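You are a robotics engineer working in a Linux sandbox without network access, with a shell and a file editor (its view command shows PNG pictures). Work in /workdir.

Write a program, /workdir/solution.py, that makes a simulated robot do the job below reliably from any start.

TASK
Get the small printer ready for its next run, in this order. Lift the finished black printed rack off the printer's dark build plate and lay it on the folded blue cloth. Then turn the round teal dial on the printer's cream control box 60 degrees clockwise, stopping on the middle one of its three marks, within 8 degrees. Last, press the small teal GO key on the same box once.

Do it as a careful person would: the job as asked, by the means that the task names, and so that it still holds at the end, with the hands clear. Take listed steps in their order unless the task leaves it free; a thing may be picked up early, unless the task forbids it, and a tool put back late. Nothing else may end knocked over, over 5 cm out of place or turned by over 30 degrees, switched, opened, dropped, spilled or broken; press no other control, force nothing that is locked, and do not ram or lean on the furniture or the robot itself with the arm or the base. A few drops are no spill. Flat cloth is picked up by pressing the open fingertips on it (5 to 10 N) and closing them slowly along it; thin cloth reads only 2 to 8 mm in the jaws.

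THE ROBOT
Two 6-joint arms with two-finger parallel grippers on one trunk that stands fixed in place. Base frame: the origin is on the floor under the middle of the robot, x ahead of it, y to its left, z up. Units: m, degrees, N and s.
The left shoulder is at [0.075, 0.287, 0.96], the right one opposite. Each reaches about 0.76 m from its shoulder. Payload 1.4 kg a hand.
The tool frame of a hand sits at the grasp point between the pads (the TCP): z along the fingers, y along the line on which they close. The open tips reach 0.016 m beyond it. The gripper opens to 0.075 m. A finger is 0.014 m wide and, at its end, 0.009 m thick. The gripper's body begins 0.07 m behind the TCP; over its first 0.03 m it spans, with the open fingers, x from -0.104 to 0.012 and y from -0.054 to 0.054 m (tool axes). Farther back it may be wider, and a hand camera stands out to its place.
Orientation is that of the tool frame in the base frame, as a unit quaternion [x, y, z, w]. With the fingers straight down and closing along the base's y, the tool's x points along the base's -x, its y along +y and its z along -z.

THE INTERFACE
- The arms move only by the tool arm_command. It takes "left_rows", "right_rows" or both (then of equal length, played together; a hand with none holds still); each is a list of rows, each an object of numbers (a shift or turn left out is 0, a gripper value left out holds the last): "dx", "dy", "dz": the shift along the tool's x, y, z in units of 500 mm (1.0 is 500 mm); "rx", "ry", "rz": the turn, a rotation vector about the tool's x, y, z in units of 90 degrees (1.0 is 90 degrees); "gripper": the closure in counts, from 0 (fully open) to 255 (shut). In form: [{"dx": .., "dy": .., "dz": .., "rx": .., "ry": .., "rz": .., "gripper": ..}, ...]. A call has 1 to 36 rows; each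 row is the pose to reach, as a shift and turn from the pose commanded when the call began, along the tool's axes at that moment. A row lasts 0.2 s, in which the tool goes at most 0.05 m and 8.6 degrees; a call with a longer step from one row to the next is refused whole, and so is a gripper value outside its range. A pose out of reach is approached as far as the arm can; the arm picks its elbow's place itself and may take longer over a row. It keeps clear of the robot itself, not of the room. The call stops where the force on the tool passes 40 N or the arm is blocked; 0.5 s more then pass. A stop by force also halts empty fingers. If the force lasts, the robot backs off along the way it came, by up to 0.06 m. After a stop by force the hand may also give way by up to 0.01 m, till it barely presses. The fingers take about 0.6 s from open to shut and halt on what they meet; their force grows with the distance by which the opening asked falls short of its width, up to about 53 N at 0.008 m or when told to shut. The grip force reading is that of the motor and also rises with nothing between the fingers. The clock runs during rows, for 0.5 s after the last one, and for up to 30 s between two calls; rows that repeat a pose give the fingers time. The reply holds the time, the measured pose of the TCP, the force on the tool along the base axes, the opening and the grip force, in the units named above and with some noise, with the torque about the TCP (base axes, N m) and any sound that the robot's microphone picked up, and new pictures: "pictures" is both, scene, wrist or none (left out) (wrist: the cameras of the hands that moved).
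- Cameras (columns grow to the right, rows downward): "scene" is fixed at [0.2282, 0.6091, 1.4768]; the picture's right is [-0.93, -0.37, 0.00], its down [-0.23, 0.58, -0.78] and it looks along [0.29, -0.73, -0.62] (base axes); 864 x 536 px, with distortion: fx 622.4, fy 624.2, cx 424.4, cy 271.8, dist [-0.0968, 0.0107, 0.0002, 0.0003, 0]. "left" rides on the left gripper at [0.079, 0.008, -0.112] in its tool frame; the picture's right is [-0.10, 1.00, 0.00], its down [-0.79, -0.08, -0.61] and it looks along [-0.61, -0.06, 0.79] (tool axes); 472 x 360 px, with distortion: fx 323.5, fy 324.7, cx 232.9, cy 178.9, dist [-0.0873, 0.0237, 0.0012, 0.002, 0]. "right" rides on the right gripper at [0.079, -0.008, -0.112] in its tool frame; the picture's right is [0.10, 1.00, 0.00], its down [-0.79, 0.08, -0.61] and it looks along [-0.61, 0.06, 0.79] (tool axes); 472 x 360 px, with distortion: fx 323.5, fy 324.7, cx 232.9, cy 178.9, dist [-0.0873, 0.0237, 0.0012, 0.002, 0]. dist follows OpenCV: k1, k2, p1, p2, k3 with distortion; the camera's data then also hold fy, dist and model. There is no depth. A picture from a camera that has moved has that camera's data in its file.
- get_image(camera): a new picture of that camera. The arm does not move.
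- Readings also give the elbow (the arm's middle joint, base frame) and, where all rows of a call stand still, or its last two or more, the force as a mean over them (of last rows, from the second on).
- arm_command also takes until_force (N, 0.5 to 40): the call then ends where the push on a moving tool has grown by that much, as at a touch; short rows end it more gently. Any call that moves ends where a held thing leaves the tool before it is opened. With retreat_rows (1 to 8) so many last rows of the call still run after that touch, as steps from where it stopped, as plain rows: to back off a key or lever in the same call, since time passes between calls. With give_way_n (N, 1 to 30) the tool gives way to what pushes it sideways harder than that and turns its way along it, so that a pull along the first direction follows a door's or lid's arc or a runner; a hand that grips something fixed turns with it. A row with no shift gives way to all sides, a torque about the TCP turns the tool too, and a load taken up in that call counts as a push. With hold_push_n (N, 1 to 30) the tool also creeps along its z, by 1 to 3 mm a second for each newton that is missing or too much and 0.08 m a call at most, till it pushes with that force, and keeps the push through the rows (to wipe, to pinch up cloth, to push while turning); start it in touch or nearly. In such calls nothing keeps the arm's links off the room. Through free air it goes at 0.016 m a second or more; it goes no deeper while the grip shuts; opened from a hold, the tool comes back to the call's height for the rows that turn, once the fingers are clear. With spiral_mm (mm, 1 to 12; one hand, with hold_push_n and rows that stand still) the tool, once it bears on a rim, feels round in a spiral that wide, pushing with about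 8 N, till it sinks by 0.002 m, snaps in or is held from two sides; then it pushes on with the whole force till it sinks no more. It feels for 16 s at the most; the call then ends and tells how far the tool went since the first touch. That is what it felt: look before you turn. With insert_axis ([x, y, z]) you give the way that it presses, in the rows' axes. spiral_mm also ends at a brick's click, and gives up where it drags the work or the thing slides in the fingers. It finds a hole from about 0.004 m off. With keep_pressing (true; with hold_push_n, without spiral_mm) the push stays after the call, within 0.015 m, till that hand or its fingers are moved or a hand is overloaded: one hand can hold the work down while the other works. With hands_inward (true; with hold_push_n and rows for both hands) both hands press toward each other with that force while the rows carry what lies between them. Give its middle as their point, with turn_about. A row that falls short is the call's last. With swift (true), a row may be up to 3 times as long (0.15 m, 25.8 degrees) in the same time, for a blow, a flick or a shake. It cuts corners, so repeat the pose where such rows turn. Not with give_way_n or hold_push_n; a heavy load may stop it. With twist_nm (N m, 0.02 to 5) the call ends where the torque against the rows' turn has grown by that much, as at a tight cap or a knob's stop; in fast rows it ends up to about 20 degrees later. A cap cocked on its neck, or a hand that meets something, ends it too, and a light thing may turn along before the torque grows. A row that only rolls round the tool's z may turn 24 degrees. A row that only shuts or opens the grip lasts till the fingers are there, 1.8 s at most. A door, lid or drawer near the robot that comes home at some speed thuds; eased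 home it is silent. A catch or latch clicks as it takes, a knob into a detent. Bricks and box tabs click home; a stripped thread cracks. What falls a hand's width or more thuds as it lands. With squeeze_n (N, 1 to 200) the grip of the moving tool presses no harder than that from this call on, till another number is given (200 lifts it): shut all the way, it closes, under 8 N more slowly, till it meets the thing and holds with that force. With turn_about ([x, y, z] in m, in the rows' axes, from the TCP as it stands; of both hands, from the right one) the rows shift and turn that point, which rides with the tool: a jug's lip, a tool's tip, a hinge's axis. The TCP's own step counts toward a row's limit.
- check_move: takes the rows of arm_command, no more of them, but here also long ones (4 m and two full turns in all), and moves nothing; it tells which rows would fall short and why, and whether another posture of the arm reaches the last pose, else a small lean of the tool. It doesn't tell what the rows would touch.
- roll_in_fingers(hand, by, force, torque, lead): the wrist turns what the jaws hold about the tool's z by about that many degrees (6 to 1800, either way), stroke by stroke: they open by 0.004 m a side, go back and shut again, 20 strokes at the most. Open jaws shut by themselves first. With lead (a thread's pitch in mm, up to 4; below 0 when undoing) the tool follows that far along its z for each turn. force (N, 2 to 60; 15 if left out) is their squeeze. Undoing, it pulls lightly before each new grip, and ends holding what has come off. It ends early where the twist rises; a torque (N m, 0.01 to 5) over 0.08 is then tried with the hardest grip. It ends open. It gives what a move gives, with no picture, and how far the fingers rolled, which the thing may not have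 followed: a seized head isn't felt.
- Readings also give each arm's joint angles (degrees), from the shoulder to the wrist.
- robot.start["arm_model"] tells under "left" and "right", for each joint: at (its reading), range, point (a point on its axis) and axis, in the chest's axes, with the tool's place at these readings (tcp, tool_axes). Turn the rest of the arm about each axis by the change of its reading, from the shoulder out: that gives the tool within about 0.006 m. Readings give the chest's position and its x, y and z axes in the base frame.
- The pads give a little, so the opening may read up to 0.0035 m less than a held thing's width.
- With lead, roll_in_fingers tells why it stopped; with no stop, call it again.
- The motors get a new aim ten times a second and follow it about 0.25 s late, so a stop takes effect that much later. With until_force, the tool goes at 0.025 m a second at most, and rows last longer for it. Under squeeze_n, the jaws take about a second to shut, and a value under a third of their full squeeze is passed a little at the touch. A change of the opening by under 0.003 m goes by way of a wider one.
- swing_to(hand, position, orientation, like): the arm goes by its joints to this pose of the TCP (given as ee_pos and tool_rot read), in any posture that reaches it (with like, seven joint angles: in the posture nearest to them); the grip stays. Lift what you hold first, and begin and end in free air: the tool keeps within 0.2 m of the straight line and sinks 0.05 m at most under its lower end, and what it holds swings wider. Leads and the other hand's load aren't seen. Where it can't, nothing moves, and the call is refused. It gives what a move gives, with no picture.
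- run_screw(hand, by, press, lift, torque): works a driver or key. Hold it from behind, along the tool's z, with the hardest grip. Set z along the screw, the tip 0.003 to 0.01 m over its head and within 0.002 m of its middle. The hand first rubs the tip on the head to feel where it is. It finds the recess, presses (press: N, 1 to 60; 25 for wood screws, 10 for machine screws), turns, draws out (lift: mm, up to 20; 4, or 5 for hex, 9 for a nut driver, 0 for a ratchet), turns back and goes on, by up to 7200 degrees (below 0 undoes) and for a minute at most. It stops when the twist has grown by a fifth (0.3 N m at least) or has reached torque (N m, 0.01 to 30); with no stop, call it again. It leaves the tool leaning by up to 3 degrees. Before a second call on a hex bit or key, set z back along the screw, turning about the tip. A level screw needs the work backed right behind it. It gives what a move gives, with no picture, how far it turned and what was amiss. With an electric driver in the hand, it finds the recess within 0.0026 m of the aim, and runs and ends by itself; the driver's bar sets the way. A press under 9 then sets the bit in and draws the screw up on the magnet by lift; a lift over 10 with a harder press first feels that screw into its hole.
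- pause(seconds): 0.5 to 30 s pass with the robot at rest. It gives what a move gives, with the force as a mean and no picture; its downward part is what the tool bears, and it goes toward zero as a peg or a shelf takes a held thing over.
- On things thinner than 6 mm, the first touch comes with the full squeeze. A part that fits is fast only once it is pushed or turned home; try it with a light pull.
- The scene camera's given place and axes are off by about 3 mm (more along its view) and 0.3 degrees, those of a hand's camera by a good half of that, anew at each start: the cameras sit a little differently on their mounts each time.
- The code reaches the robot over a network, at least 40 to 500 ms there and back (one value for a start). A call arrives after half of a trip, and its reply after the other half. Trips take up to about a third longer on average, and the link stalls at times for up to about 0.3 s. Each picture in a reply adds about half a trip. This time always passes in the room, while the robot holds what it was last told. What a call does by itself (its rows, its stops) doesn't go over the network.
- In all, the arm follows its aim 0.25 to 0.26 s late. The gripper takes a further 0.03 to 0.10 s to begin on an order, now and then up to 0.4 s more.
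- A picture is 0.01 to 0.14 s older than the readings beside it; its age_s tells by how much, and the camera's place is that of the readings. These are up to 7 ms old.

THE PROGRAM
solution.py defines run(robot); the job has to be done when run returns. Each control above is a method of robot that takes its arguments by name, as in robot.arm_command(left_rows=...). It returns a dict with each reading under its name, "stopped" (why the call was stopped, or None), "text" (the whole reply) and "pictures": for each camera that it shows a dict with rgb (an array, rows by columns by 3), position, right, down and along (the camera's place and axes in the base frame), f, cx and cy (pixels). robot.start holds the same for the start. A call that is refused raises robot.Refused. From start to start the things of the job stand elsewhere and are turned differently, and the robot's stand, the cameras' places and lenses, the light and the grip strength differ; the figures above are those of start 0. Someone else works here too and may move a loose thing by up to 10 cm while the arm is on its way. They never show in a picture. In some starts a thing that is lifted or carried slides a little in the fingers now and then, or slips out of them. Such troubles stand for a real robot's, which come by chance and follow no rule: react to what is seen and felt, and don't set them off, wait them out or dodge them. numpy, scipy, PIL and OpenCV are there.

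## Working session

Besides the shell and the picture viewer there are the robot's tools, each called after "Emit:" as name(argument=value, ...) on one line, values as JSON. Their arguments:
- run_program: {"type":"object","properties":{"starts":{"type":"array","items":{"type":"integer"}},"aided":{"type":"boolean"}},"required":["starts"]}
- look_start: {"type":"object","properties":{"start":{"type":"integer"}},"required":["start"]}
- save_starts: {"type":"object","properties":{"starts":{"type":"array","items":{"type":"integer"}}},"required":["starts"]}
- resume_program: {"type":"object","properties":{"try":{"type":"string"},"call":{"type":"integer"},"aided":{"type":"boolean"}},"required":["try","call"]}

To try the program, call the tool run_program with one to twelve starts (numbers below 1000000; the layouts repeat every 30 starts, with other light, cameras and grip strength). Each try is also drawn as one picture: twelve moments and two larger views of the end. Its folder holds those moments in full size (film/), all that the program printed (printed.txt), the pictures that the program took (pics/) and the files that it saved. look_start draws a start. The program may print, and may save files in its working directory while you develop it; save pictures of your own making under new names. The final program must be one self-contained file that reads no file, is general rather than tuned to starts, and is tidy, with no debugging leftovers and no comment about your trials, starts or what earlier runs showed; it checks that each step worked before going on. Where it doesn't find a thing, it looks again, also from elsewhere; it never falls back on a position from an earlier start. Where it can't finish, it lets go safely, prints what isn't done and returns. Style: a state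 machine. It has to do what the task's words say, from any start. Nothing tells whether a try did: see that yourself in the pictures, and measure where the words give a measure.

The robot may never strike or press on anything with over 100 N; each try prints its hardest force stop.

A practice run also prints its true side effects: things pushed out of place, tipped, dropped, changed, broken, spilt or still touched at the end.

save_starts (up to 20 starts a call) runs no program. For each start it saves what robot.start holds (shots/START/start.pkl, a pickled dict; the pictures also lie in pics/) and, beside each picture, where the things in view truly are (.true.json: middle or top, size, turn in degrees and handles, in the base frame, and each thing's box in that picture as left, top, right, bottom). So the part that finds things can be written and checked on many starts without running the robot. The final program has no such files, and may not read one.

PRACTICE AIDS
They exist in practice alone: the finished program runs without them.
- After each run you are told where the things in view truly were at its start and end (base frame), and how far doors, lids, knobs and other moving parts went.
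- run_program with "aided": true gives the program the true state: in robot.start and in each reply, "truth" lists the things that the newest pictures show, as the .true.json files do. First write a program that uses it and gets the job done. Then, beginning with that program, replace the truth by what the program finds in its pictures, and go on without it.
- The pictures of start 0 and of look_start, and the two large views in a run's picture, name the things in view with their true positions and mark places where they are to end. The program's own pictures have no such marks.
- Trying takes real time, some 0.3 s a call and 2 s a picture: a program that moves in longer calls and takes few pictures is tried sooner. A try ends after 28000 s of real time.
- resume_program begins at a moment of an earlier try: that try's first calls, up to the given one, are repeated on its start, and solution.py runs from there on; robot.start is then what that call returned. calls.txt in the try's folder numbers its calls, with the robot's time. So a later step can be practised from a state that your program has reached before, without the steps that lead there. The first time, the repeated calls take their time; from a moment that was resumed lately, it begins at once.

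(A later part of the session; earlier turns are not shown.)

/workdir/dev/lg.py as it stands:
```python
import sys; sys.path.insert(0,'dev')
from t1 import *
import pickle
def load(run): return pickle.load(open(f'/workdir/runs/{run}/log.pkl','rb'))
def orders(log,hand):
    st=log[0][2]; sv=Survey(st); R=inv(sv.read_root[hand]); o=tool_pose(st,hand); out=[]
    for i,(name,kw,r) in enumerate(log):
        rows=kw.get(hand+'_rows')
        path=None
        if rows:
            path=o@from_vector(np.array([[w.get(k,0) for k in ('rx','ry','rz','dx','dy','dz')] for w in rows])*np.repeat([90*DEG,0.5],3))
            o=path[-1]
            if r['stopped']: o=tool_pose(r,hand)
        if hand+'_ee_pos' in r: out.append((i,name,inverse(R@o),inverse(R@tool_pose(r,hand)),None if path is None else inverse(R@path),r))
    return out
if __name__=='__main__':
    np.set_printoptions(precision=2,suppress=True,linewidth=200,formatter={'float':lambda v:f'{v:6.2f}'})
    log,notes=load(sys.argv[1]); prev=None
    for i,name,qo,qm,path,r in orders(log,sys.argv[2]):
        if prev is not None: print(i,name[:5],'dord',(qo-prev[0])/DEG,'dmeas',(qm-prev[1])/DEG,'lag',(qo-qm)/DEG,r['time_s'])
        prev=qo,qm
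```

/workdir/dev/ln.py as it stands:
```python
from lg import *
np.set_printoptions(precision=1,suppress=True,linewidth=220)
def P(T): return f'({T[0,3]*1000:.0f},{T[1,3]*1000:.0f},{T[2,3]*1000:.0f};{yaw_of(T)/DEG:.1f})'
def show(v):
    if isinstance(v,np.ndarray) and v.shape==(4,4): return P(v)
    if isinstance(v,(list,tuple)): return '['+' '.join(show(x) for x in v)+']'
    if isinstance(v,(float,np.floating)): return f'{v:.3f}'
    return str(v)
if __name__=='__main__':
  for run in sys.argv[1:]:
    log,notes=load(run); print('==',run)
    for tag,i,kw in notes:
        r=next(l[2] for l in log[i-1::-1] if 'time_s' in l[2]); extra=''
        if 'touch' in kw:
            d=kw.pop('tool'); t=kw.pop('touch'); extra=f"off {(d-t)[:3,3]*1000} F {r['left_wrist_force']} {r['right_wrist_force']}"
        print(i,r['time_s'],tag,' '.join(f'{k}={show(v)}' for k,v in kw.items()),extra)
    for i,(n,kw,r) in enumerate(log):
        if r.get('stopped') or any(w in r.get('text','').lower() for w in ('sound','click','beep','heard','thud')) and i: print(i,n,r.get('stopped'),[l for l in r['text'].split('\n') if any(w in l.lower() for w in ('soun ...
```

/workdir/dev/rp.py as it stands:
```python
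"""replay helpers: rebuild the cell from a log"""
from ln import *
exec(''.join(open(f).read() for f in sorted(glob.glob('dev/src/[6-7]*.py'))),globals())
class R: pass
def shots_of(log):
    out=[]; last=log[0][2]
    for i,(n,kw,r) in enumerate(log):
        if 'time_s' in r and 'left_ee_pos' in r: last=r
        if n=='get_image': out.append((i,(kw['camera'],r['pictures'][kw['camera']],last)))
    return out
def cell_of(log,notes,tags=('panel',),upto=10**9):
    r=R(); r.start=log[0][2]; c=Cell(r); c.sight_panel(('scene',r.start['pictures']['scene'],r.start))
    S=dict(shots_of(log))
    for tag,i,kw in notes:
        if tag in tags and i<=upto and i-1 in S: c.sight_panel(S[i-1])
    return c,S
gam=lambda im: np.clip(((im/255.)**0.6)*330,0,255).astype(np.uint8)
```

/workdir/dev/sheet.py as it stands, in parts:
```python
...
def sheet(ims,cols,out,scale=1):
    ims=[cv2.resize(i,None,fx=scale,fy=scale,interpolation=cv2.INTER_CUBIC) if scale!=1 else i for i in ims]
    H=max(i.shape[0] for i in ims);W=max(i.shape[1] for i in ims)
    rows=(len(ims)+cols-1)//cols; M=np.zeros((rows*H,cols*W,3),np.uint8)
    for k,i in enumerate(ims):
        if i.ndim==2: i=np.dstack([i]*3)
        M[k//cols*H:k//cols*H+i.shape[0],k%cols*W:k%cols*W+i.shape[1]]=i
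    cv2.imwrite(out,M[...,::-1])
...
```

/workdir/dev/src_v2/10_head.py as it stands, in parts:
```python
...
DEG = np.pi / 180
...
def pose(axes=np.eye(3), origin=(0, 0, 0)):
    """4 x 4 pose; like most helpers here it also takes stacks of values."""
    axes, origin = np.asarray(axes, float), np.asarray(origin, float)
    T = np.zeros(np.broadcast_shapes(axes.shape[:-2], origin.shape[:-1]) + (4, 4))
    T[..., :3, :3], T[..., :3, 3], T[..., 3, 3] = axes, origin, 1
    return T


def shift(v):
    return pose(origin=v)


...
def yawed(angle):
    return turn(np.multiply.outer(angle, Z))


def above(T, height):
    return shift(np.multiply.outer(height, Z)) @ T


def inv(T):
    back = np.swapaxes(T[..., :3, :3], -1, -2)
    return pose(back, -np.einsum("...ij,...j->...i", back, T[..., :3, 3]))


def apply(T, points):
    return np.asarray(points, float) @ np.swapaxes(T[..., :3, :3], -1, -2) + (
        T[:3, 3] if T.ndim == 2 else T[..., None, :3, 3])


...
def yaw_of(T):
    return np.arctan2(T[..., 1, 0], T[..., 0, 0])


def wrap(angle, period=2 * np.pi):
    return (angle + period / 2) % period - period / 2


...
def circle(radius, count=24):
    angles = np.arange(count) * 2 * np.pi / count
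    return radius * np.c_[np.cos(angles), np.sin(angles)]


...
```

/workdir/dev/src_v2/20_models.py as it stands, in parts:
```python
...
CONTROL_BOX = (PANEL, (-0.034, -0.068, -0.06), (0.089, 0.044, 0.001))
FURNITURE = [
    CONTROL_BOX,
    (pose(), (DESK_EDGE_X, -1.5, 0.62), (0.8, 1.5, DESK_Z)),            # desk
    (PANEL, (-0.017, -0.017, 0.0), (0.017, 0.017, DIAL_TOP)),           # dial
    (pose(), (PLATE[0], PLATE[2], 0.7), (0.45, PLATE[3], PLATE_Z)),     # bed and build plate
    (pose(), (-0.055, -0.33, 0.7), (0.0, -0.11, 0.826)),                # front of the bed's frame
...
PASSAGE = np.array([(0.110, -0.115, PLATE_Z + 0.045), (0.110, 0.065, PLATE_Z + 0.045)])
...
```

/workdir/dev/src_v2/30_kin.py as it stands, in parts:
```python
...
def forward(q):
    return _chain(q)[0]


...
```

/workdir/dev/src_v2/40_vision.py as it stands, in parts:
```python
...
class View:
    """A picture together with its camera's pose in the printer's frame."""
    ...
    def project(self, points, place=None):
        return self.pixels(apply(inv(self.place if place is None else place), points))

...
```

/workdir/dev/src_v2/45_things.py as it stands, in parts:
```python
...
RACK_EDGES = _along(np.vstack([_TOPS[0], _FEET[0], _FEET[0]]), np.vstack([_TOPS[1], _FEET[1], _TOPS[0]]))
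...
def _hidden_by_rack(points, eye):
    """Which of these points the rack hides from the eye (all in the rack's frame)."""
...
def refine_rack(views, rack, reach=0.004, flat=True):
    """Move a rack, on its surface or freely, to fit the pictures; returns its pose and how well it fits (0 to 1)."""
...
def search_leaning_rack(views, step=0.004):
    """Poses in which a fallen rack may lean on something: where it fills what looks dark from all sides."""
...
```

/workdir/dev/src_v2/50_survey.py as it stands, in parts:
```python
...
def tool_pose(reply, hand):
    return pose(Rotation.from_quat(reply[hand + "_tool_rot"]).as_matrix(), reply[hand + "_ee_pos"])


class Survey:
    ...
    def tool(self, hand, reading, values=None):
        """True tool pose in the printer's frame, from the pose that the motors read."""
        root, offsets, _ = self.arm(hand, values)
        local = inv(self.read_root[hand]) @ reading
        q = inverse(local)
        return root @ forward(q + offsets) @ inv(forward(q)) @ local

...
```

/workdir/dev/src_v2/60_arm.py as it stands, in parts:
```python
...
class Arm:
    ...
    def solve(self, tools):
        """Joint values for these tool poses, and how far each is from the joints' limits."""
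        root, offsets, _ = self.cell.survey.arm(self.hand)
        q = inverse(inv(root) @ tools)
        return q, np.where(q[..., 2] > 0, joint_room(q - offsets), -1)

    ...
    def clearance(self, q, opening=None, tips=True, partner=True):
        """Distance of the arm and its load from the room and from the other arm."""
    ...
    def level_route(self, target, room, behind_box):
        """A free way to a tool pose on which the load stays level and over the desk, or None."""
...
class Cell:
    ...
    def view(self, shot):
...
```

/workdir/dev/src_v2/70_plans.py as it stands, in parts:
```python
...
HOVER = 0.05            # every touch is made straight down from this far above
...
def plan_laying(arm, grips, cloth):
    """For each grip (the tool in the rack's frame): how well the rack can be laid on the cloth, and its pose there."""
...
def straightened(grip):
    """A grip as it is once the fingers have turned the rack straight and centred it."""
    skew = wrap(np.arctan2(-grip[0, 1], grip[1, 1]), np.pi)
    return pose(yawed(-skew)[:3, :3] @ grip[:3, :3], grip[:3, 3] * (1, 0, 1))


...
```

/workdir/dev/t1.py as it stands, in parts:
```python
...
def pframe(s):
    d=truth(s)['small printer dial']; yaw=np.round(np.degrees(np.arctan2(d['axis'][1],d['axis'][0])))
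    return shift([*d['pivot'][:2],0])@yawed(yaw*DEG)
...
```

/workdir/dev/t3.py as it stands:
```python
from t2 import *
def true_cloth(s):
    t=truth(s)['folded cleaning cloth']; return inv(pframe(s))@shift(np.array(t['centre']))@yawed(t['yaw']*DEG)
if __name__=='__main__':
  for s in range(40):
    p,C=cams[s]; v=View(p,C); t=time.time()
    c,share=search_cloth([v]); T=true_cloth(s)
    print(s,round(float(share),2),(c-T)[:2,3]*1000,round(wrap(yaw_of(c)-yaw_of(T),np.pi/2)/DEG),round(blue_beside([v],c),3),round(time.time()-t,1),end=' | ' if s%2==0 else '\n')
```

```bash
cd /workdir && for s in 22 18 26; do python dev/ln.py 029_start$s 2>&1 | grep -E "==|shut|trouble|down|thud|click|hover" | head -12 | cut -c1-230; done
```

```text
== 029_start22
37 65.8 hover rack=(73,-189,850;-0.2) here=0.250 best=(-65,476,760;-135.1) there=0.381 own=0.618 
40 77.6 down height=0.002 
41 79.4 shut opening=0.062 grip=(-24,-0,14;180.0) off [ 4.9 -2.5  3.8] F [1.8, -0.7, 0.2] [-3.0, -1.0, 2.5]
43 87.7 trouble text=the right arm was stopped: stopped in row 9 (right hand): the held thing left the tool; the commanded pose is now the measured one 
69 135.9 hover rack=(88,-154,850;-1.4) here=0.310 best=(-47,493,760;-134.8) there=0.347 own=0.551 
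74 149.7 down height=0.001 
75 151.5 shut opening=0.062 grip=(-24,-0,15;180.0) off [ 5.3 -1.9  3.1] F [0.2, 0.1, -0.8] [-5.4, -0.7, 3.2]
77 160.7 trouble text=the right arm was stopped: stopped in row 15 (right hand): the held thing left the tool; the commanded pose is now the measured one 
101 257.1 trouble text=the rack is not to be seen 
127 390.0 trouble text=the rack is not to be seen 
153 588.3 trouble text=the rack is not to be seen 
== 029_start18
38 78.5 hover rack=(74,-188,850;0.2) here=0.765 best=(73,-188,850;-0.3) there=0.765 own=0.357 
42 88.3 down height=0.002 
43 90.2 shut opening=0.062 grip=(-24,-0,14;-180.0) off [ 3.5 -1.9  4.4] F [0.2, 1.5, 1.9] [3.6, 0.5, 3.2]
45 100.3 trouble text=the right arm was stopped: stopped in row 18 (right hand): the held thing left the tool; the commanded pose is now the measured one 
73 213.4 trouble text=the rack is not to be seen 
99 331.4 trouble text=the rack is not to be seen 
128 520.8 trouble text=the rack is not to be seen 
154 721.4 trouble text=the rack is not to be seen 
183 940.2 trouble text=the rack is not to be seen 
212 1167.2 trouble text=the rack is not to be seen 
238 1388.0 trouble text=the rack is not to be seen 
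== 029_start26
38 70.2 hover rack=(7,-173,850;96.9) here=0.755 best=(8,-170,850;97.8) there=0.755 own=0.319 
43 78.8 down height=0.002 
44 80.0 shut opening=0.062 grip=(8,-0,16;-0.0) off [ 2.9 -4.1  3.2] F [1.2, 0.0, 0.8] [-1.3, -1.4, 2.9]
46 85.9 trouble text=the right arm was stopped: stopped in row 14 (right hand): the held thing left the tool; the commanded pose is now the measured one 
72 143.5 hover rack=(-78,-1,760;106.0) here=0.526 best=(-80,1,760;106.6) there=0.526 own=0.714 
74 154.4 down height=0.000 
75 156.1 shut opening=0.061 grip=(40,-0,17;-0.0) off [ 1.8 -0.4  2. ] F [0.1, 0.4, -1.0] [-2.0, -0.9, 4.2]
85 172.2 down height=0.006 opening=0.061 
102 198.3 down height=0.001 
103 199.5 shut opening=0.032 off [ 0.2 -1.2  0.8] F [0.2, -0.4, -0.6] [0.3, 0.7, 3.8]
136 256.3 display same=0.280 clicks=1 
```

```bash
cd /workdir && cat > dev/o5.py <<'EOF'
from rp import *
def desc_truth(run):
    log,notes=load(run); s=int(run.split('start')[1])%30
    T=[(i,t) for i,(n,kw,r) in enumerate(log) for t in (r.get('truth') or []) if 'rack' in t['name']]
    return log,notes,T,inv(pframe(s))
if __name__=='__main__':
  out=[]
  for s in (36,20,29,8,22,23,30,12,10,18,14):
    run=f'029_start{s}'; log,notes,T,Pi=desc_truth(run); i,t=T[-1]
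    print(run,apply(Pi,t['centre'])*1000,{k:v for k,v in t.items() if k in('yaw','tilt','size','upside')}, list(t) if s==36 else '')
    f=sorted(glob.glob(f'runs/{run}/film/*.png'))[-1]
    from PIL import Image
    im=np.array(Image.open(f).convert('RGB')); out.append(im)
  print(im.shape)
EOF
python dev/o5.py
```

```text
029_start36 [-1372.5   -82.7     9. ] {'size': [0.168, 0.063, 0.02], 'yaw': -142.0, 'tilt': 174} ['name', 'centre', 'size', 'yaw', 'tilt', 'foot_top_z']
029_start20 [ 91.9 -65.1 848. ] {'size': [0.168, 0.063, 0.02], 'yaw': 62.0, 'tilt': 25} 
029_start29 [108.2 -51.6 836. ] {'size': [0.168, 0.063, 0.02], 'yaw': 43.0, 'tilt': 1} 
029_start8 [116.7  -3.5 816. ] {'size': [0.168, 0.063, 0.02], 'yaw': -155.0, 'tilt': 32} 
029_start22 [147.1  33.9 806. ] {'size': [0.168, 0.063, 0.02], 'yaw': 39.0, 'tilt': 26} 
029_start23 [ 31.1  12.7 828. ] {'size': [0.168, 0.063, 0.02], 'yaw': 91.0, 'tilt': 11} 
029_start30 [128.7  62.2 792. ] {'size': [0.168, 0.063, 0.02], 'yaw': 49.0, 'tilt': 90} 
029_start12 [108.2 109.6 769. ] {'size': [0.168, 0.063, 0.02], 'yaw': 59.0, 'tilt': 174} 
029_start10 [ 91.2  82.7 781. ] {'size': [0.168, 0.063, 0.02], 'yaw': 44.0, 'tilt': 9} 
029_start18 [145.7  36.8 806. ] {'size': [0.168, 0.063, 0.02], 'yaw': 70.0, 'tilt': 26} 
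029_start14 [ 81.3 105.4 770. ] {'size': [0.168, 0.063, 0.02], 'yaw': 54.0, 'tilt': 0} 
(400, 640, 3)
```

```bash
cd /workdir && cat > dev/o6.py <<'EOF'
from rp import *
out=[]
for s,upto in ((20,60),(29,40),(8,40),(23,40),(30,40),(12,40),(10,40),(22,77),(18,45)):
    log,notes=load(f'029_start{s}'); S=shots_of(log)
    inj=[i for tag,i,kw in notes if tag in('inject',)] or [upto]
    pics=[sh for i,sh in S if i>inj[0] and sh[0]!='scene']
    out.append(gam(np.float32(pics[0][1]['rgb'])))
sheet(out,3,'dev/z.png')
EOF
python dev/o6.py
```

```text
(no output)
```

View /workdir/dev/z.png

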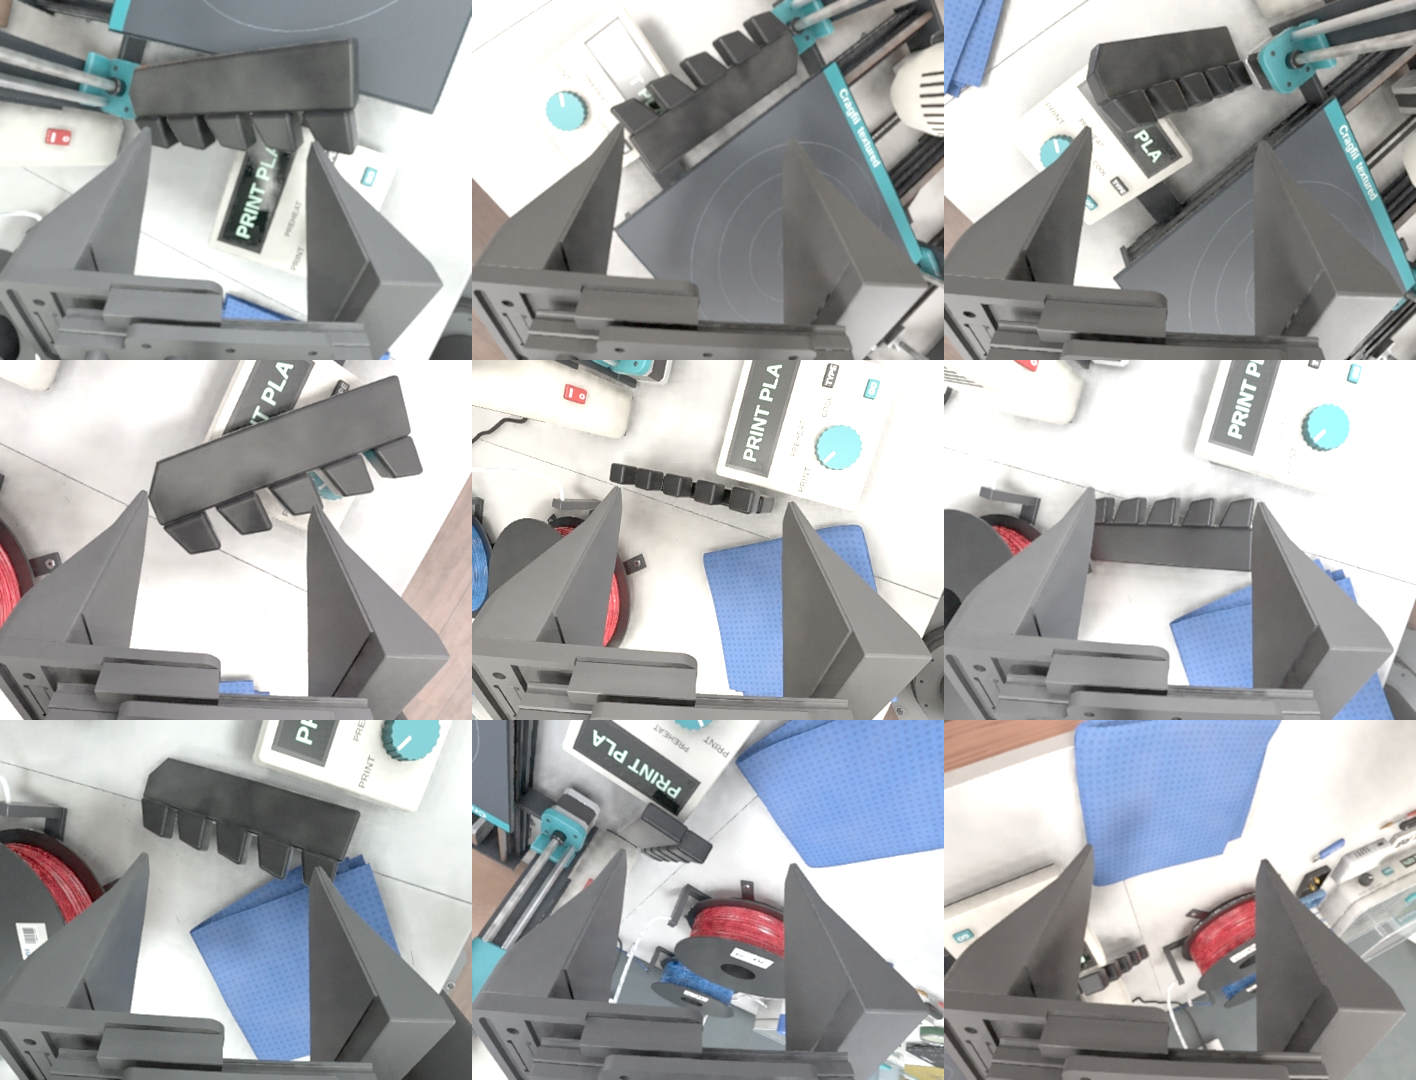

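```bash
cd /workdir && cat > dev/fall_data.py <<'EOF'
"""collect views of fallen racks into dev/falls.pkl"""
from rp import *
import pickle
D={}
def truth_of(log,s):
    t=[t for n,kw,r in log for t in (r.get('truth') or []) if 'rack' in t['name']][-1]
    return dict(c=apply(inv(pframe(s%30)),t['centre']),yaw=t['yaw']-yaw_of(pframe(s%30))/DEG,tilt=t['tilt'])
for s,upto in ((20,0),(29,0),(8,0),(23,0),(30,0),(12,0),(10,0),(14,0),(22,77),(18,45)):
    log,notes=load(f'029_start{s}')
    inj=[(i,kw['rack']) for tag,i,kw in notes if tag=='inject']
    i0=inj[0][0] if inj else upto
    c,S=cell_of(log,notes,upto=i0)
    c.cloth=[kw['cloth'] for tag,i,kw in notes if tag=='cloth' and i<i0][-1]
    shots=[(i,sh) for i,sh in sorted(S.items()) if i>i0][:12]
    V=[c.view(sh) for i,sh in shots]
    D[s]=dict(views=[(sh[1],v.place,v.free) for (i,sh),v in zip(shots,V)],names=[sh[0] for i,sh in shots],truth=truth_of(log,s),cloth=c.cloth,hint=inj[0][1] if inj else None)
    print(s,D[s]['names'],D[s]['truth'])
    print('   eyes',[tuple(np.int32(v.place[:3,3]*1000).tolist()) for v in V])
pickle.dump(D,open('dev/falls.pkl','wb'))
EOF
python dev/fall_data.py
cat > dev/t10.py <<'EOF'
from rp import *
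import pickle,t1
D=pickle.load(open('dev/falls.pkl','rb'))
def views(s,idx=None):
    out=[]
    for pic,place,free in D[s]['views']:
        v=View(pic,place); v.free=free; out.append(v)
    return out if idx is None else [out[k] for k in idx]
def desc(r): 
    m=apply(r,(0,0,0.01)); return f'({m[0]*1000:.0f},{m[1]*1000:.0f},{m[2]*1000:.0f}) yaw {yaw_of(r)/DEG:.0f} tilt {np.degrees(np.arccos(np.clip(r[2,2],-1,1))):.0f}'
def err(s,r):
    t=D[s]['truth']; return np.linalg.norm(apply(r,(0,0,0.01))-t['c'])*1000, wrap(yaw_of(r)-t['yaw']*DEG)/DEG, np.degrees(np.arccos(np.clip(r[2,2],-1,1)))-t['tilt']
def draw(v,r):
    im=gam(v.rgb).copy()
    sh=~t1._hidden_by_rack(RACK_EDGES[0],apply(inv(r),v.place[:3,3]))
    for p in v.project(apply(r,RACK_EDGES[0][sh])): cv2.circle(im,tuple(np.int32(p)),1,(255,0,255),-1)
    return im
if __name__=='__main__':
  for s in D:
    V=views(s,[int(k) for k in sys.argv[1]]); t=time.time(); C=search_leaning_rack(V); t1_=time.time()-t
    F=sorted([refine_rack(V,r,0.006,False) for r in C],key=lambda f:-f[1])
    print(s,D[s]['truth']['tilt'],'|',' | '.join('%.2f e %.0f %.0f %.0f'%(f,*err(s,r)) for r,f in F[:3]),'t %.0f %.0f'%(t1_,time.time()-t),flush=True)
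EOF
python dev/t10.py 0123
```

```text
20 ['right', 'scene', 'right', 'right', 'right', 'right', 'scene'] {'c': array([ 0.1, -0.1,  0.8]), 'yaw': np.float64(16.999999999999993), 'tilt': 25}
   eyes [(-1, -55, 1050), (362, -617, 1834), (-109, 26, 993), (-88, -87, 1011), (-31, 13, 1028), (-60, -28, 1002), (362, -617, 1834)]
29 ['right', 'scene', 'right', 'right', 'right', 'right', 'scene'] {'c': array([ 0.1, -0.1,  0.8]), 'yaw': np.float64(-2.000000000000007), 'tilt': 1}
   eyes [(15, -20, 1097), (50, -576, 1544), (-103, -147, 996), (-108, 49, 1005), (-60, -38, 1025), (-14, 59, 1052), (50, -576, 1544)]
8 ['right', 'scene', 'right', 'right', 'right', 'right', 'scene'] {'c': array([ 0.1, -0. ,  0.8]), 'yaw': np.float64(-200.0), 'tilt': 32}
   eyes [(33, 21, 1078), (66, -479, 1616), (-136, -41, 998), (53, 165, 1017), (-71, 66, 1031), (-68, -150, 1022), (66, -479, 1616)]
23 ['right', 'scene', 'right', 'right', 'right', 'right', 'scene'] {'c': array([0. , 0. , 0.8]), 'yaw': np.float64(45.99999999999999), 'tilt': 11}
   eyes [(37, 31, 1036), (-369, -565, 1557), (-36, -181, 1001), (-175, 0, 1000), (-68, 181, 989), (-89, 83, 1048), (-369, -565, 1557)]
30 ['right', 'scene', 'right', 'right', 'right', 'right', 'scene'] {'c': array([0.1, 0.1, 0.8]), 'yaw': np.float64(3.999999999999993), 'tilt': 90}
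   eyes [(-38, 35, 1066), (-170, -449, 1610), (-19, 210, 999), (-59, 115, 1014), (-121, 56, 1024), (-62, -70, 1024), (-170, -449, 1610)]
12 ['right', 'scene', 'right', 'right', 'right', 'right', 'scene'] {'c': array([0.1, 0.1, 0.8]), 'yaw': np.float64(13.999999999999993), 'tilt': 174}
   eyes [(13, 90, 1055), (261, -456, 1534), (-67, -80, 998), (-119, 97, 991), (22, 278, 1005), (-33, 171, 982), (261, -456, 1534)]
10 ['right', 'scene', 'right', 'right', 'right', 'right', 'scene'] {'c': array([0.1, 0.1, 0.8]), 'yaw': np.float64(-1.000000000000007), 'tilt': 9}
   eyes [(43, 71, 1030), (301, -384, 1561), (26, 281, 1039), (-116, 138, 979), (-54, -61, 968), (-72, 25, 1046), (301, -384, 1561)]
14 ['right', 'scene', 'right', 'right', 'right', 'right', 'scene'] {'c': array([0.1, 0.1, 0.8]), 'yaw': np.float64(8.999999999999993), 'tilt': 0}
   eyes [(-33, 53, 1089), (-403, -633, 1513), (-77, 271, 993), (-129, 130, 979), (-54, 186, 1081), (-64, -36, 966), (-403, -633, 1513)]
22 ['scene', 'scene', 'right', 'right', 'right', 'right', 'right', 'right', 'scene', 'scene', 'right', 'right'] {'c': array([0.1, 0. , 0.8]), 'yaw': np.float64(-6.000000000000007), 'tilt': 26}
   eyes [(-953, -467, 1539), (-953, -467, 1539), (-128, 8, 1002), (-85, 159, 978), (-28, 83, 1022), (20, 202, 971), (-107, 97, 1014), (-116, 148, 1007), (-953, -467, 1539), (-953, -467, 1539), (-116, 148, 1008), (-110, 70, 1013)]
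18 ['scene', 'right', 'scene', 'right', 'right', 'right', 'right', 'right', 'right', 'scene', 'scene', 'right'] {'c': array([0.1, 0. , 0.8]), 'yaw': np.float64(24.999999999999993), 'tilt': 26}
   eyes [(268, -514, 1448), (-233, 73, 961), (268, -514, 1448), (-117, -211, 1048), (-62, 117, 967), (-117, 220, 1006), (-82, 1, 1046), (-73, 188, 1045), (-154, 65, 1001), (268, -514, 1448), (268, -514, 1448), (-72, -120, 1082)]
20 25 | 0.24 e 53 -2 28 | 0.20 e 45 -2 36 | 0.19 e 45 162 79 t 36 133
29 1 | 0.41 e 42 -179 114 | 0.40 e 42 1 65 | 0.37 e 41 1 65 t 36 122
8 32 | 0.59 e 3 0 2 | 0.58 e 2 0 2 | 0.57 e 3 -0 3 t 30 77
23 11 | 0.78 e 1 -0 -2 | 0.78 e 1 -0 -2 | 0.77 e 0 -0 1 t 30 129
Still running in the background as job /tmp/bash_jobs.1000/5d152b9e8350 (pid 5598).
```

```bash
cd /workdir && kill -- -$(cat /tmp/bash_jobs.1000/5d152b9e8350/pid); cat /tmp/bash_jobs.1000/5d152b9e8350/stdout | tail -5; python -c "import mujoco" ; python -c "import pybullet"; python -c "import numba"; cat dev/t7.py; sed -n 1,40p dev/t4.py
```

```text
20 25 | 0.24 e 53 -2 28 | 0.20 e 45 -2 36 | 0.19 e 45 162 79 t 36 133
29 1 | 0.41 e 42 -179 114 | 0.40 e 42 1 65 | 0.37 e 41 1 65 t 36 122
8 32 | 0.59 e 3 0 2 | 0.58 e 2 0 2 | 0.57 e 3 -0 3 t 30 77
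23 11 | 0.78 e 1 -0 -2 | 0.78 e 1 -0 -2 | 0.77 e 0 -0 1 t 30 129
30 90 | 0.72 e 1 0 -1 | 0.72 e 2 0 -1 | 0.72 e 1 0 -1 t 31 108
from t4 import *
import warnings
def place(c,a,q,opening):
    r=dict(c.reply); T=c.survey.read_root[a.hand]@forward(q)
    r[a.hand+'_ee_pos']=T[:3,3]; r[a.hand+'_tool_rot']=Rotation.from_matrix(T[:3,:3]).as_quat(); r[a.hand+'_opening']=opening; c.reply=r
if __name__=='__main__':
  for s in range(30):
    c=mkcell(s); t=time.time()
    place(c,c.arms['left'],np.array([45,-15,95,70,0,0])*DEG,0.075); place(c,c.arms['right'],np.array([-45,-15,95,70,0,0])*DEG,0.075)
    a=c.arms['right']; sc,g=plan_pick(a,c.rack,c.cloth)
    if sc<0: print(s,'none'); continue
    g2=straightened(g); l,rk=plan_laying(a,g2[None],c.cloth); r0=c.rack
    place(c,a,a.solve(above(c.rack@g,0.03))[0],0.062); a.load=inv(g2); c.rack=None
    t=time.time(); w=a.level_route(above(rk[0]@g2,HOVER),0.012,True)
    out=f'{s:2d} sc{sc:.2f} rack({r0[0,3]*1000:.0f},{r0[1,3]*1000:.0f},{yaw_of(r0)/DEG:.0f}) p{np.degrees(np.arcsin(-g[2,2])):3.0f} x{g[0,3]*1000:4.0f} lay({rk[0][0,3]*1000:.0f},{rk[0][1,3]*1000:.0f},{yaw_of(rk[0])/DEG:.0f})'
    if w is None: out+=' NO WAY'
    else:
        R_=a.place_of(w)@a.load; out+=' '+' '.join(f'({R_[k,0,3]*1000:.0f},{R_[k,1,3]*1000:.0f},{yaw_of(R_[k])/DEG:.0f})' for k in range(60,len(w),60))+f' room {joint_room(w).min()/DEG:.0f} gap {a.clearance(w).min()*1000:.0f}'
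    g=plan_dial(a,-60*DEG)[1]; g=inv(PANEL)@g; print(out,"dial h%.0f p%.0f"%(np.degrees(np.arctan2(-g[0,1],g[1,1])),np.degrees(np.arcsin(-g[2,2]))),round(time.time()-t,1))
import sys,glob; sys.path.insert(0,'dev')
from t3 import *
exec(''.join(open(f).read() for f in sorted(glob.glob('dev/src/[6-7]*.py'))),globals())
class R: pass
def mkcell(s):
    r=R(); r.start=start(s); c=Cell(r); c.survey.rough=pframe(s); c.survey.sightings=[('x',)]
    c.rack=true_rack(s); T=true_cloth(s); T[2,3]=CLOTH_Z; c.cloth=T; return c
if __name__=='__main__':
  for s in range(30):
    c=mkcell(s); out=f'{s:2d}'; t=time.time()
    for h in HANDS:
        a=c.arms[h]; sc,g=plan_pick(a,c.rack,c.cloth); out+=f' | {h[0]} {sc:5.2f}'
        if sc>0:
            l,rk=plan_laying(a,g[None],c.cloth); q0=a.solve(above(c.rack@g))[0]; q1=a.solve(above(rk[0]@g))[0]
            way=a.place_of(np.linspace(q0,q1,20))@inv(g)
            out+=f' p{np.degrees(np.arcsin(-g[2,2])):3.0f} x{g[0,3]*1000:4.0f} bend{a.solve(c.rack@g)[0][2]/DEG:3.0f} lay{l[0]:5.2f} yaw{yaw_of(rk[0])/DEG:5.0f} tilt{np.degrees(np.arccos(way[:,2,2].min())):3.0f}'
        else: out+=' '*43
        sd,g=plan_dial(a,-60*DEG); sk,k=plan_key(a)
        pit=lambda g: np.degrees(np.arccos(np.clip((inv(PANEL)@g)[2,2]*-1,-1,1)))
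        out+=f' d{sd:5.2f}/{pit(g):2.0f} k{sk:5.2f}/{pit(k):2.0f}'
    print(out,round(time.time()-t,1))Traceback (most recent call last):
  File "<string>", line 1, in <module>
    import pybullet
ModuleNotFoundError: No module named 'pybullet'
Traceback (most recent call last):
  File "<string>", line 1, in <module>
    import numba
ModuleNotFoundError: No module named 'numba'
```

```bash
cd /workdir && python -c "import mujoco; print(mujoco.__version__)"; python dev/t7.py
```

```text
3.10.0
 0 sc2.60 rack(72,-188,-0) p 21 x -40 lay(-7,158,-14) (110,-115,-4) (110,65,0) room 18 gap 15 dial h-12 p75 11.4
 1 sc2.69 rack(71,-187,-0) p 30 x -24 lay(16,292,16) (110,-115,-1) (110,65,8) room 20 gap 13 dial h90 p90 9.4
 2 sc2.65 rack(72,-188,-0) p 21 x -32 lay(17,281,16) (110,-115,1) (110,65,8) room 20 gap 13 dial h-60 p80 11.2
 3 sc2.72 rack(72,-187,-0) p 36 x -16 lay(20,280,21) (110,-115,-3) (110,65,12) room 19 gap 13 dial h96 p90 9.3
 4 sc2.69 rack(72,-188,-0) p 21 x -24 lay(-13,223,34) (110,-115,-21) (110,65,19) room 15 gap 12 dial h-60 p80 6.6
 5 sc1.72 rack(14,-182,-83) p 27 x -79 lay(-14,229,2) (110,-115,-44) (110,65,-31) room 17 gap 14 dial h-12 p75 9.3
 6 sc1.99 rack(9,-173,87) p 27 x  72 lay(-27,198,-144) (110,-115,143) (110,65,-179) room 20 gap 12 dial h-60 p80 7.9
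 7 sc2.60 rack(72,-188,-0) p 21 x -40 lay(-35,147,-48) (110,-115,-4) (110,65,-25) room 19 gap 12 dial h-12 p75 9.0
 8 sc2.61 rack(23,-192,94) p 33 x  40 lay(-10,190,166) (110,-115,121) (110,65,139) room 17 gap 12 dial h-60 p80 8.7
 9 sc2.70 rack(72,-187,-0) p 30 x -24 lay(-1,271,1) (110,-115,-2) (110,65,1) room 20 gap 15 dial h90 p90 9.8
10 sc2.76 rack(71,-187,-0) p 36 x   0 lay(4,185,-10) (110,-115,-3) (110,65,1) room 20 gap 15 dial h90 p90 9.8
11 sc2.66 rack(71,-187,-0) p 27 x -24 lay(17,219,-6) (110,-115,-7) (110,65,3) room 15 gap 14 dial h90 p80 9.9
12 sc2.69 rack(72,-188,-0) p 21 x -24 lay(-25,197,-8) (110,-115,-16) (110,65,0) room 15 gap 12 dial h-60 p80 8.6
13 sc2.74 rack(16,-204,-88) p 30 x  -8 lay(-21,185,26) (110,-115,-49) (110,65,-14) room 22 gap 12 dial h90 p90 8.2
14 sc2.60 rack(73,-187,-0) p 21 x -40 lay(-1,250,10) (110,-115,-2) (110,65,8) room 18 gap 13 dial h-12 p75 9.0
15 sc2.39 rack(72,-187,-0) p 18 x -64 lay(-30,291,43) (110,-115,3) (110,65,20) room 15 gap 12 dial h-12 p70 6.0
16 sc1.97 rack(9,-196,96) p 24 x  72 lay(-9,286,-172) (110,-115,137) (110,65,150) room 21 gap 14 dial h-12 p75 8.4
17 sc2.29 rack(8,-258,87) p 30 x  56 lay(-30,162,-160) (110,-115,138) (110,65,170) room 21 gap 12 dial h90 p90 8.3
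18 sc2.70 rack(72,-187,-0) p 30 x -24 lay(-35,156,35) (110,-115,1) (110,65,22) room 20 gap 12 dial h90 p90 8.9
19 sc2.64 rack(56,-312,174) p 27 x  24 lay(-24,229,-138) (110,-115,-168) (110,65,-153) room 17 gap 12 dial h108 p75 9.9
20 sc2.70 rack(71,-187,-0) p 27 x -24 lay(-11,173,-35) (110,-115,-9) (110,65,-11) room 16 gap 13 dial h-42 p80 9.2
21 sc2.70 rack(72,-187,-0) p 33 x -24 lay(21,153,13) (110,-115,2) (110,65,13) room 17 gap 13 dial h-60 p80 9.2
22 sc2.70 rack(72,-187,-0) p 30 x -24 lay(-10,144,24) (110,-115,0) (110,65,18) room 20 gap 12 dial h90 p90 8.5
23 sc2.77 rack(72,-188,-0) p 45 x  -8 lay(-10,288,72) (110,-115,4) (110,65,-3) room 16 gap 12 dial h96 p90 2.5
24 sc2.70 rack(71,-187,-0) p 27 x -24 lay(3,322,19) (110,-115,-5) (110,65,10) room 14 gap 13 dial h84 p80 8.0
25 sc2.58 rack(6,-238,-81) p 27 x -40 lay(-2,165,3) (110,-115,-48) (110,65,-24) room 19 gap 13 dial h90 p90 9.5
26 sc2.76 rack(2,-176,97) p 39 x   8 lay(11,214,-153) (110,-115,149) (110,65,166) room 14 gap 12 dial h-60 p80 5.8
27 sc2.66 rack(72,-188,-0) p 21 x -24 lay(12,315,11) (110,-115,-18) (110,65,2) room 15 gap 12 dial h-60 p80 8.1
28 sc2.40 rack(108,-305,4) p 24 x -64 lay(-15,175,32) (110,65,31) room 13 gap 13 dial h60 p55 4.4
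29 sc2.75 rack(72,-187,-0) p 33 x  -8 lay(-6,225,-8) (110,-115,-5) (110,65,3) room 23 gap 14 dial h96 p90 3.3
```

```bash
cd /workdir && python - <<'EOF'
import sys; sys.path.insert(0,'dev')
from rp import *
for s in (36,26,23,22):
    log,notes=load(f'029_start{s}'); c,S=cell_of(log,notes,upto=40); print('==',s)
    sh=[(i,kw) for tag,i,kw in notes if tag=='shut'][0]; i0=sh[0]; load_=inv(straightened(sh[1]['grip']))
    O=orders(log,'right')
    for i,name,qo,qm,path,r in O:
        if i0<=i<=i0+4:
            T=c.survey.tool('right',tool_pose(r,'right'))@load_
            rows='' if path is None else ' '.join(P(c.survey.tool('right',c.survey.read_root['right']@forward(q))@load_) for q in path[::3])
            print(i,name,P(T),r['right_opening'],r['right_grasp_force'],r.get('heard'),(r['stopped'] or '')[:20],rows)
EOF
grep -E "truly, at the end" -o runs/021_start44/printed.txt; ls runs/029_start36/film; cat runs/029_start36/calls.txt | sed -n 38,50p
```

```text
== 36
41 arm_command (25,-173,892;99.0) 0.0641 51.1 None  (28,-172,841;99.4) (29,-173,871;99.3) (30,-175,901;99.1)
42 arm_command (106,-91,881;134.8) 0.0641 51.2 None  (33,-172,905;100.1) (60,-153,904;109.1) (89,-132,902;119.1) (112,-109,901;129.0) (112,-89,900;135.7)
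43 arm_command (108,-91,883;135.0) 0.07 0.0 None  (112,-89,900;135.7)
44 pause (108,-91,883;135.0) 0.07 0.1 None  
45 arm_command (109,-91,888;135.1) 0.075 0.0 thud  (112,-89,900;135.7)
== 26
44 arm_command (7,-175,891;96.4) 0.0619 58.7 None  (6,-174,843;96.5) (8,-175,872;96.4) (10,-177,900;96.4)
45 arm_command (31,31,874;110.3) 0.0002 30.7 None stopped in row 14 (r (10,-172,903;96.8) (15,-122,897;100.1) (21,-67,891;103.8) (26,-12,885;107.5) (32,43,879;111.2)
46 pause (31,30,874;110.2) 0.0002 31.2 None  
47 arm_command (30,30,874;110.3) 0.075 0.0 None  (31,31,874;110.3)
48 pause (30,30,874;110.3) 0.075 0.1 None  
== 23
41 arm_command (73,-188,888;0.2) 0.0624 51.6 None  (71,-188,841;-0.2) (73,-188,870;-0.0) (76,-189,899;0.1)
42 arm_command (69,20,866;39.1) 0.0624 51.8 None  (76,-184,902;1.1) (76,-135,896;10.0) (75,-82,889;20.0) (73,-29,882;29.9) (72,19,876;38.8)
43 arm_command (70,20,867;39.0) 0.0703 0.1 None  (72,24,875;39.8)
44 pause (70,21,867;39.2) 0.0703 0.1 None  
45 arm_command (70,21,867;39.2) 0.0751 0.0 None  (72,24,875;39.8)
== 22
41 arm_command (75,-192,887;-0.1) 0.0622 52.2 None  (74,-187,841;0.4) (76,-189,871;0.3) (78,-191,901;0.3)
42 arm_command (116,-81,897;4.5) 0.0 37.7 None stopped in row 9 (ri (81,-186,904;0.4) (104,-139,905;1.0) (116,-82,904;4.5) (115,-21,900;10.3)
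43 pause (116,-84,897;4.4) 0.0 37.7 None  
44 arm_command (115,-84,897;4.3) 0.0749 0.1 None  (116,-81,897;4.5)
45 pause (115,-84,897;4.3) 0.0749 0.0 None  
00_0s.png
01_7s.png
02_19s.png
03_25s.png
04_32s.png
05_45s.png
06_64s.png
07_70s.png
08_81s.png
09_93s.png
10_103s.png
11_106s.png
38 70.5 s arm_command
39 71.4 s arm_command
40 73.0 s arm_command
41 75.2 s arm_command
42 81.3 s arm_command
43 82.5 s arm_command
44 83.6 s pause
45 84.7 s arm_command
46 85.7 s arm_command
47 90.4 s arm_command
48 91.4 s pause
49 91.5 s get_image
50 92.5 s pause
```

```bash
cd /workdir && cat > dev/t11.py <<'EOF'
from rp import *
def state_at_carry(run):
    log,notes=load(run); i0,kw=[(i,kw) for tag,i,kw in notes if tag=='shut'][0]
    c,S=cell_of(log,notes,upto=i0); c.cloth=[k['cloth'] for tag,i,k in notes if tag=='cloth' and i<i0][-1]
    c.reply=log[i0][2]; hand='right' if c.reply['right_grasp_force']>20 else 'left'; a=c.arms[hand]
    rack=[k['rack'] for tag,i,k in notes if tag=='hover' and i<=i0][-1]
    a.load=inv(straightened(inv(rack)@kw['tool'])); return c,a
if __name__=='__main__':
  for run in sys.argv[1:]:
    c,a=state_at_carry(run); sc,racks=plan_laying(a,inv(a.load)[None],c.cloth); target=above(racks[0]@inv(a.load),HOVER)
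    w=a.level_route(target,0.012,True)
    g=inv(a.load); print(run,'grip',P(g),'pitch %.0f'%np.degrees(np.arcsin(-g[2,2])),'lay',P(racks[0]),'way',None if w is None else len(w))
    if w is None:
      for p in PASSAGE:
        yaws=np.arange(-180,180,15)*DEG; q,room=a.solve(shift(p)@yawed(yaws)@g); gap=a.clearance(q)
        print('  ',' '.join(f'{y/DEG:.0f}:{r/DEG:.0f}/{d*1000:.0f}' for y,r,d in zip(yaws,room,gap) if r>-0.5))
EOF
python dev/t11.py 029_start23 029_start26 $(cd runs; ls -d 028_* 029_start{8,10,12,14,18,20,22,29,30,36})
```

```text
029_start23 grip (-4,-0,19;-180.0) pitch 44 lay (-14,288,780;79.5) way None
   -45:20/-11 -30:29/1 -15:31/7 0:27/10 15:14/8
   -45:20/-16 -30:35/-8 -15:43/3 0:45/10 15:42/7 30:34/3 45:18/-17
029_start26 grip (4,0,19;-1.4) pitch 37 lay (8,210,780;117.0) way None
   -180:3/16 135:16/-1 150:22/10 165:19/12
   -180:49/16 -165:43/12 -150:28/9 120:20/-13 135:39/-6 150:48/4 165:51/12
028_start44 grip (-48,-0,16;-179.4) pitch 21 lay (0,244,780;9.0) way 180
028_start45 grip (-68,0,16;-174.4) pitch 14 lay (-32,290,780;45.0) way 180
028_start49 grip (37,-0,17;0.3) pitch 32 lay (-24,230,780;-129.0) way 180
028_start52 grip (-21,-0,17;-179.9) pitch 30 lay (-14,144,780;24.0) way 180
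028_start53 grip (-4,-0,21;-179.6) pitch 44 lay (-10,286,780;75.0) way None
   -45:17/-12 -30:27/-0 -15:29/5 0:25/7 15:13/5
   -45:18/-18 -30:34/-9 -15:41/2 0:44/7 15:41/4 30:33/2 45:17/-18
028_start55 grip (-52,-0,18;178.2) pitch 26 lay (-10,168,780;-0.0) way 180
028_start56 grip (6,-0,19;-0.5) pitch 38 lay (10,210,780;117.0) way None
   -180:5/16 135:16/-0 150:22/10 165:20/12
   -180:50/16 -165:43/12 -150:30/10 120:19/-13 135:38/-6 150:48/4 165:51/12
028_start57 grip (-28,0,17;-176.9) pitch 22 lay (12,310,780;15.0) way 180
028_start58 grip (-48,-0,16;179.5) pitch 22 lay (-12,170,780;27.0) way 180
028_start59 grip (3,0,17;-178.7) pitch 34 lay (-10,218,780;-0.0) way 180
029_start10 grip (-1,0,18;-178.9) pitch 37 lay (4,180,780;-7.5) way 180
029_start12 grip (-45,-0,17;-177.0) pitch 20 lay (-26,196,780;-9.0) way 180
029_start14 grip (-39,-0,15;179.6) pitch 20 lay (-2,250,780;9.0) way 180
029_start18 grip (-21,0,18;-177.6) pitch 25 lay (-28,150,780;37.5) way 180
029_start20 grip (-19,-0,19;-177.4) pitch 27 lay (-14,170,780;-36.0) way 180
029_start22 grip (-19,-0,18;-178.9) pitch 29 lay (-16,140,780;24.0) way 180
029_start29 grip (-5,-0,19;179.9) pitch 35 lay (-8,220,780;-7.5) way 180
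029_start30 grip (-45,0,16;-178.5) pitch 20 lay (-8,154,780;-15.0) way 180
029_start36 grip (70,0,17;-2.5) pitch 29 lay (-26,194,780;-141.0) way 180
029_start8 grip (3,-0,19;-4.1) pitch 30 lay (-12,186,780;180.0) way 180
```

```bash
cd /workdir && cat > dev/o7.py <<'EOF'
from t10 import *
out=[]
def boxes(v):
    im=cv2.resize(gam(v.rgb),None,fx=2,fy=2,interpolation=cv2.INTER_CUBIC)
    B=[(pose(),(0.19,-0.088,0.76),(0.25,-0.035,0.826)),CONTROL_BOX,FURNITURE[3]]
    for (F,lo,hi),col in zip(B,((255,0,255),(255,128,0),(0,200,0))):
        C=np.array([[x,y,z] for x in (lo[0],hi[0]) for y in (lo[1],hi[1]) for z in (lo[2],hi[2])])
        for i in range(8):
            for j in (1,2,4):
                if not i&j:
                    pts=v.project(apply(F,np.linspace(C[i],C[i|j],40)))*2+0.5
                    for p in pts: cv2.circle(im,tuple(np.int32(p)),1,col,-1)
    return im
for s,k in ((8,0),(8,3),(29,0),(29,5)):
    out.append(boxes(views(s,[k])[0]))
sheet(out,2,'dev/z.png')
EOF
python dev/o7.py
```

```text
(no output)
```

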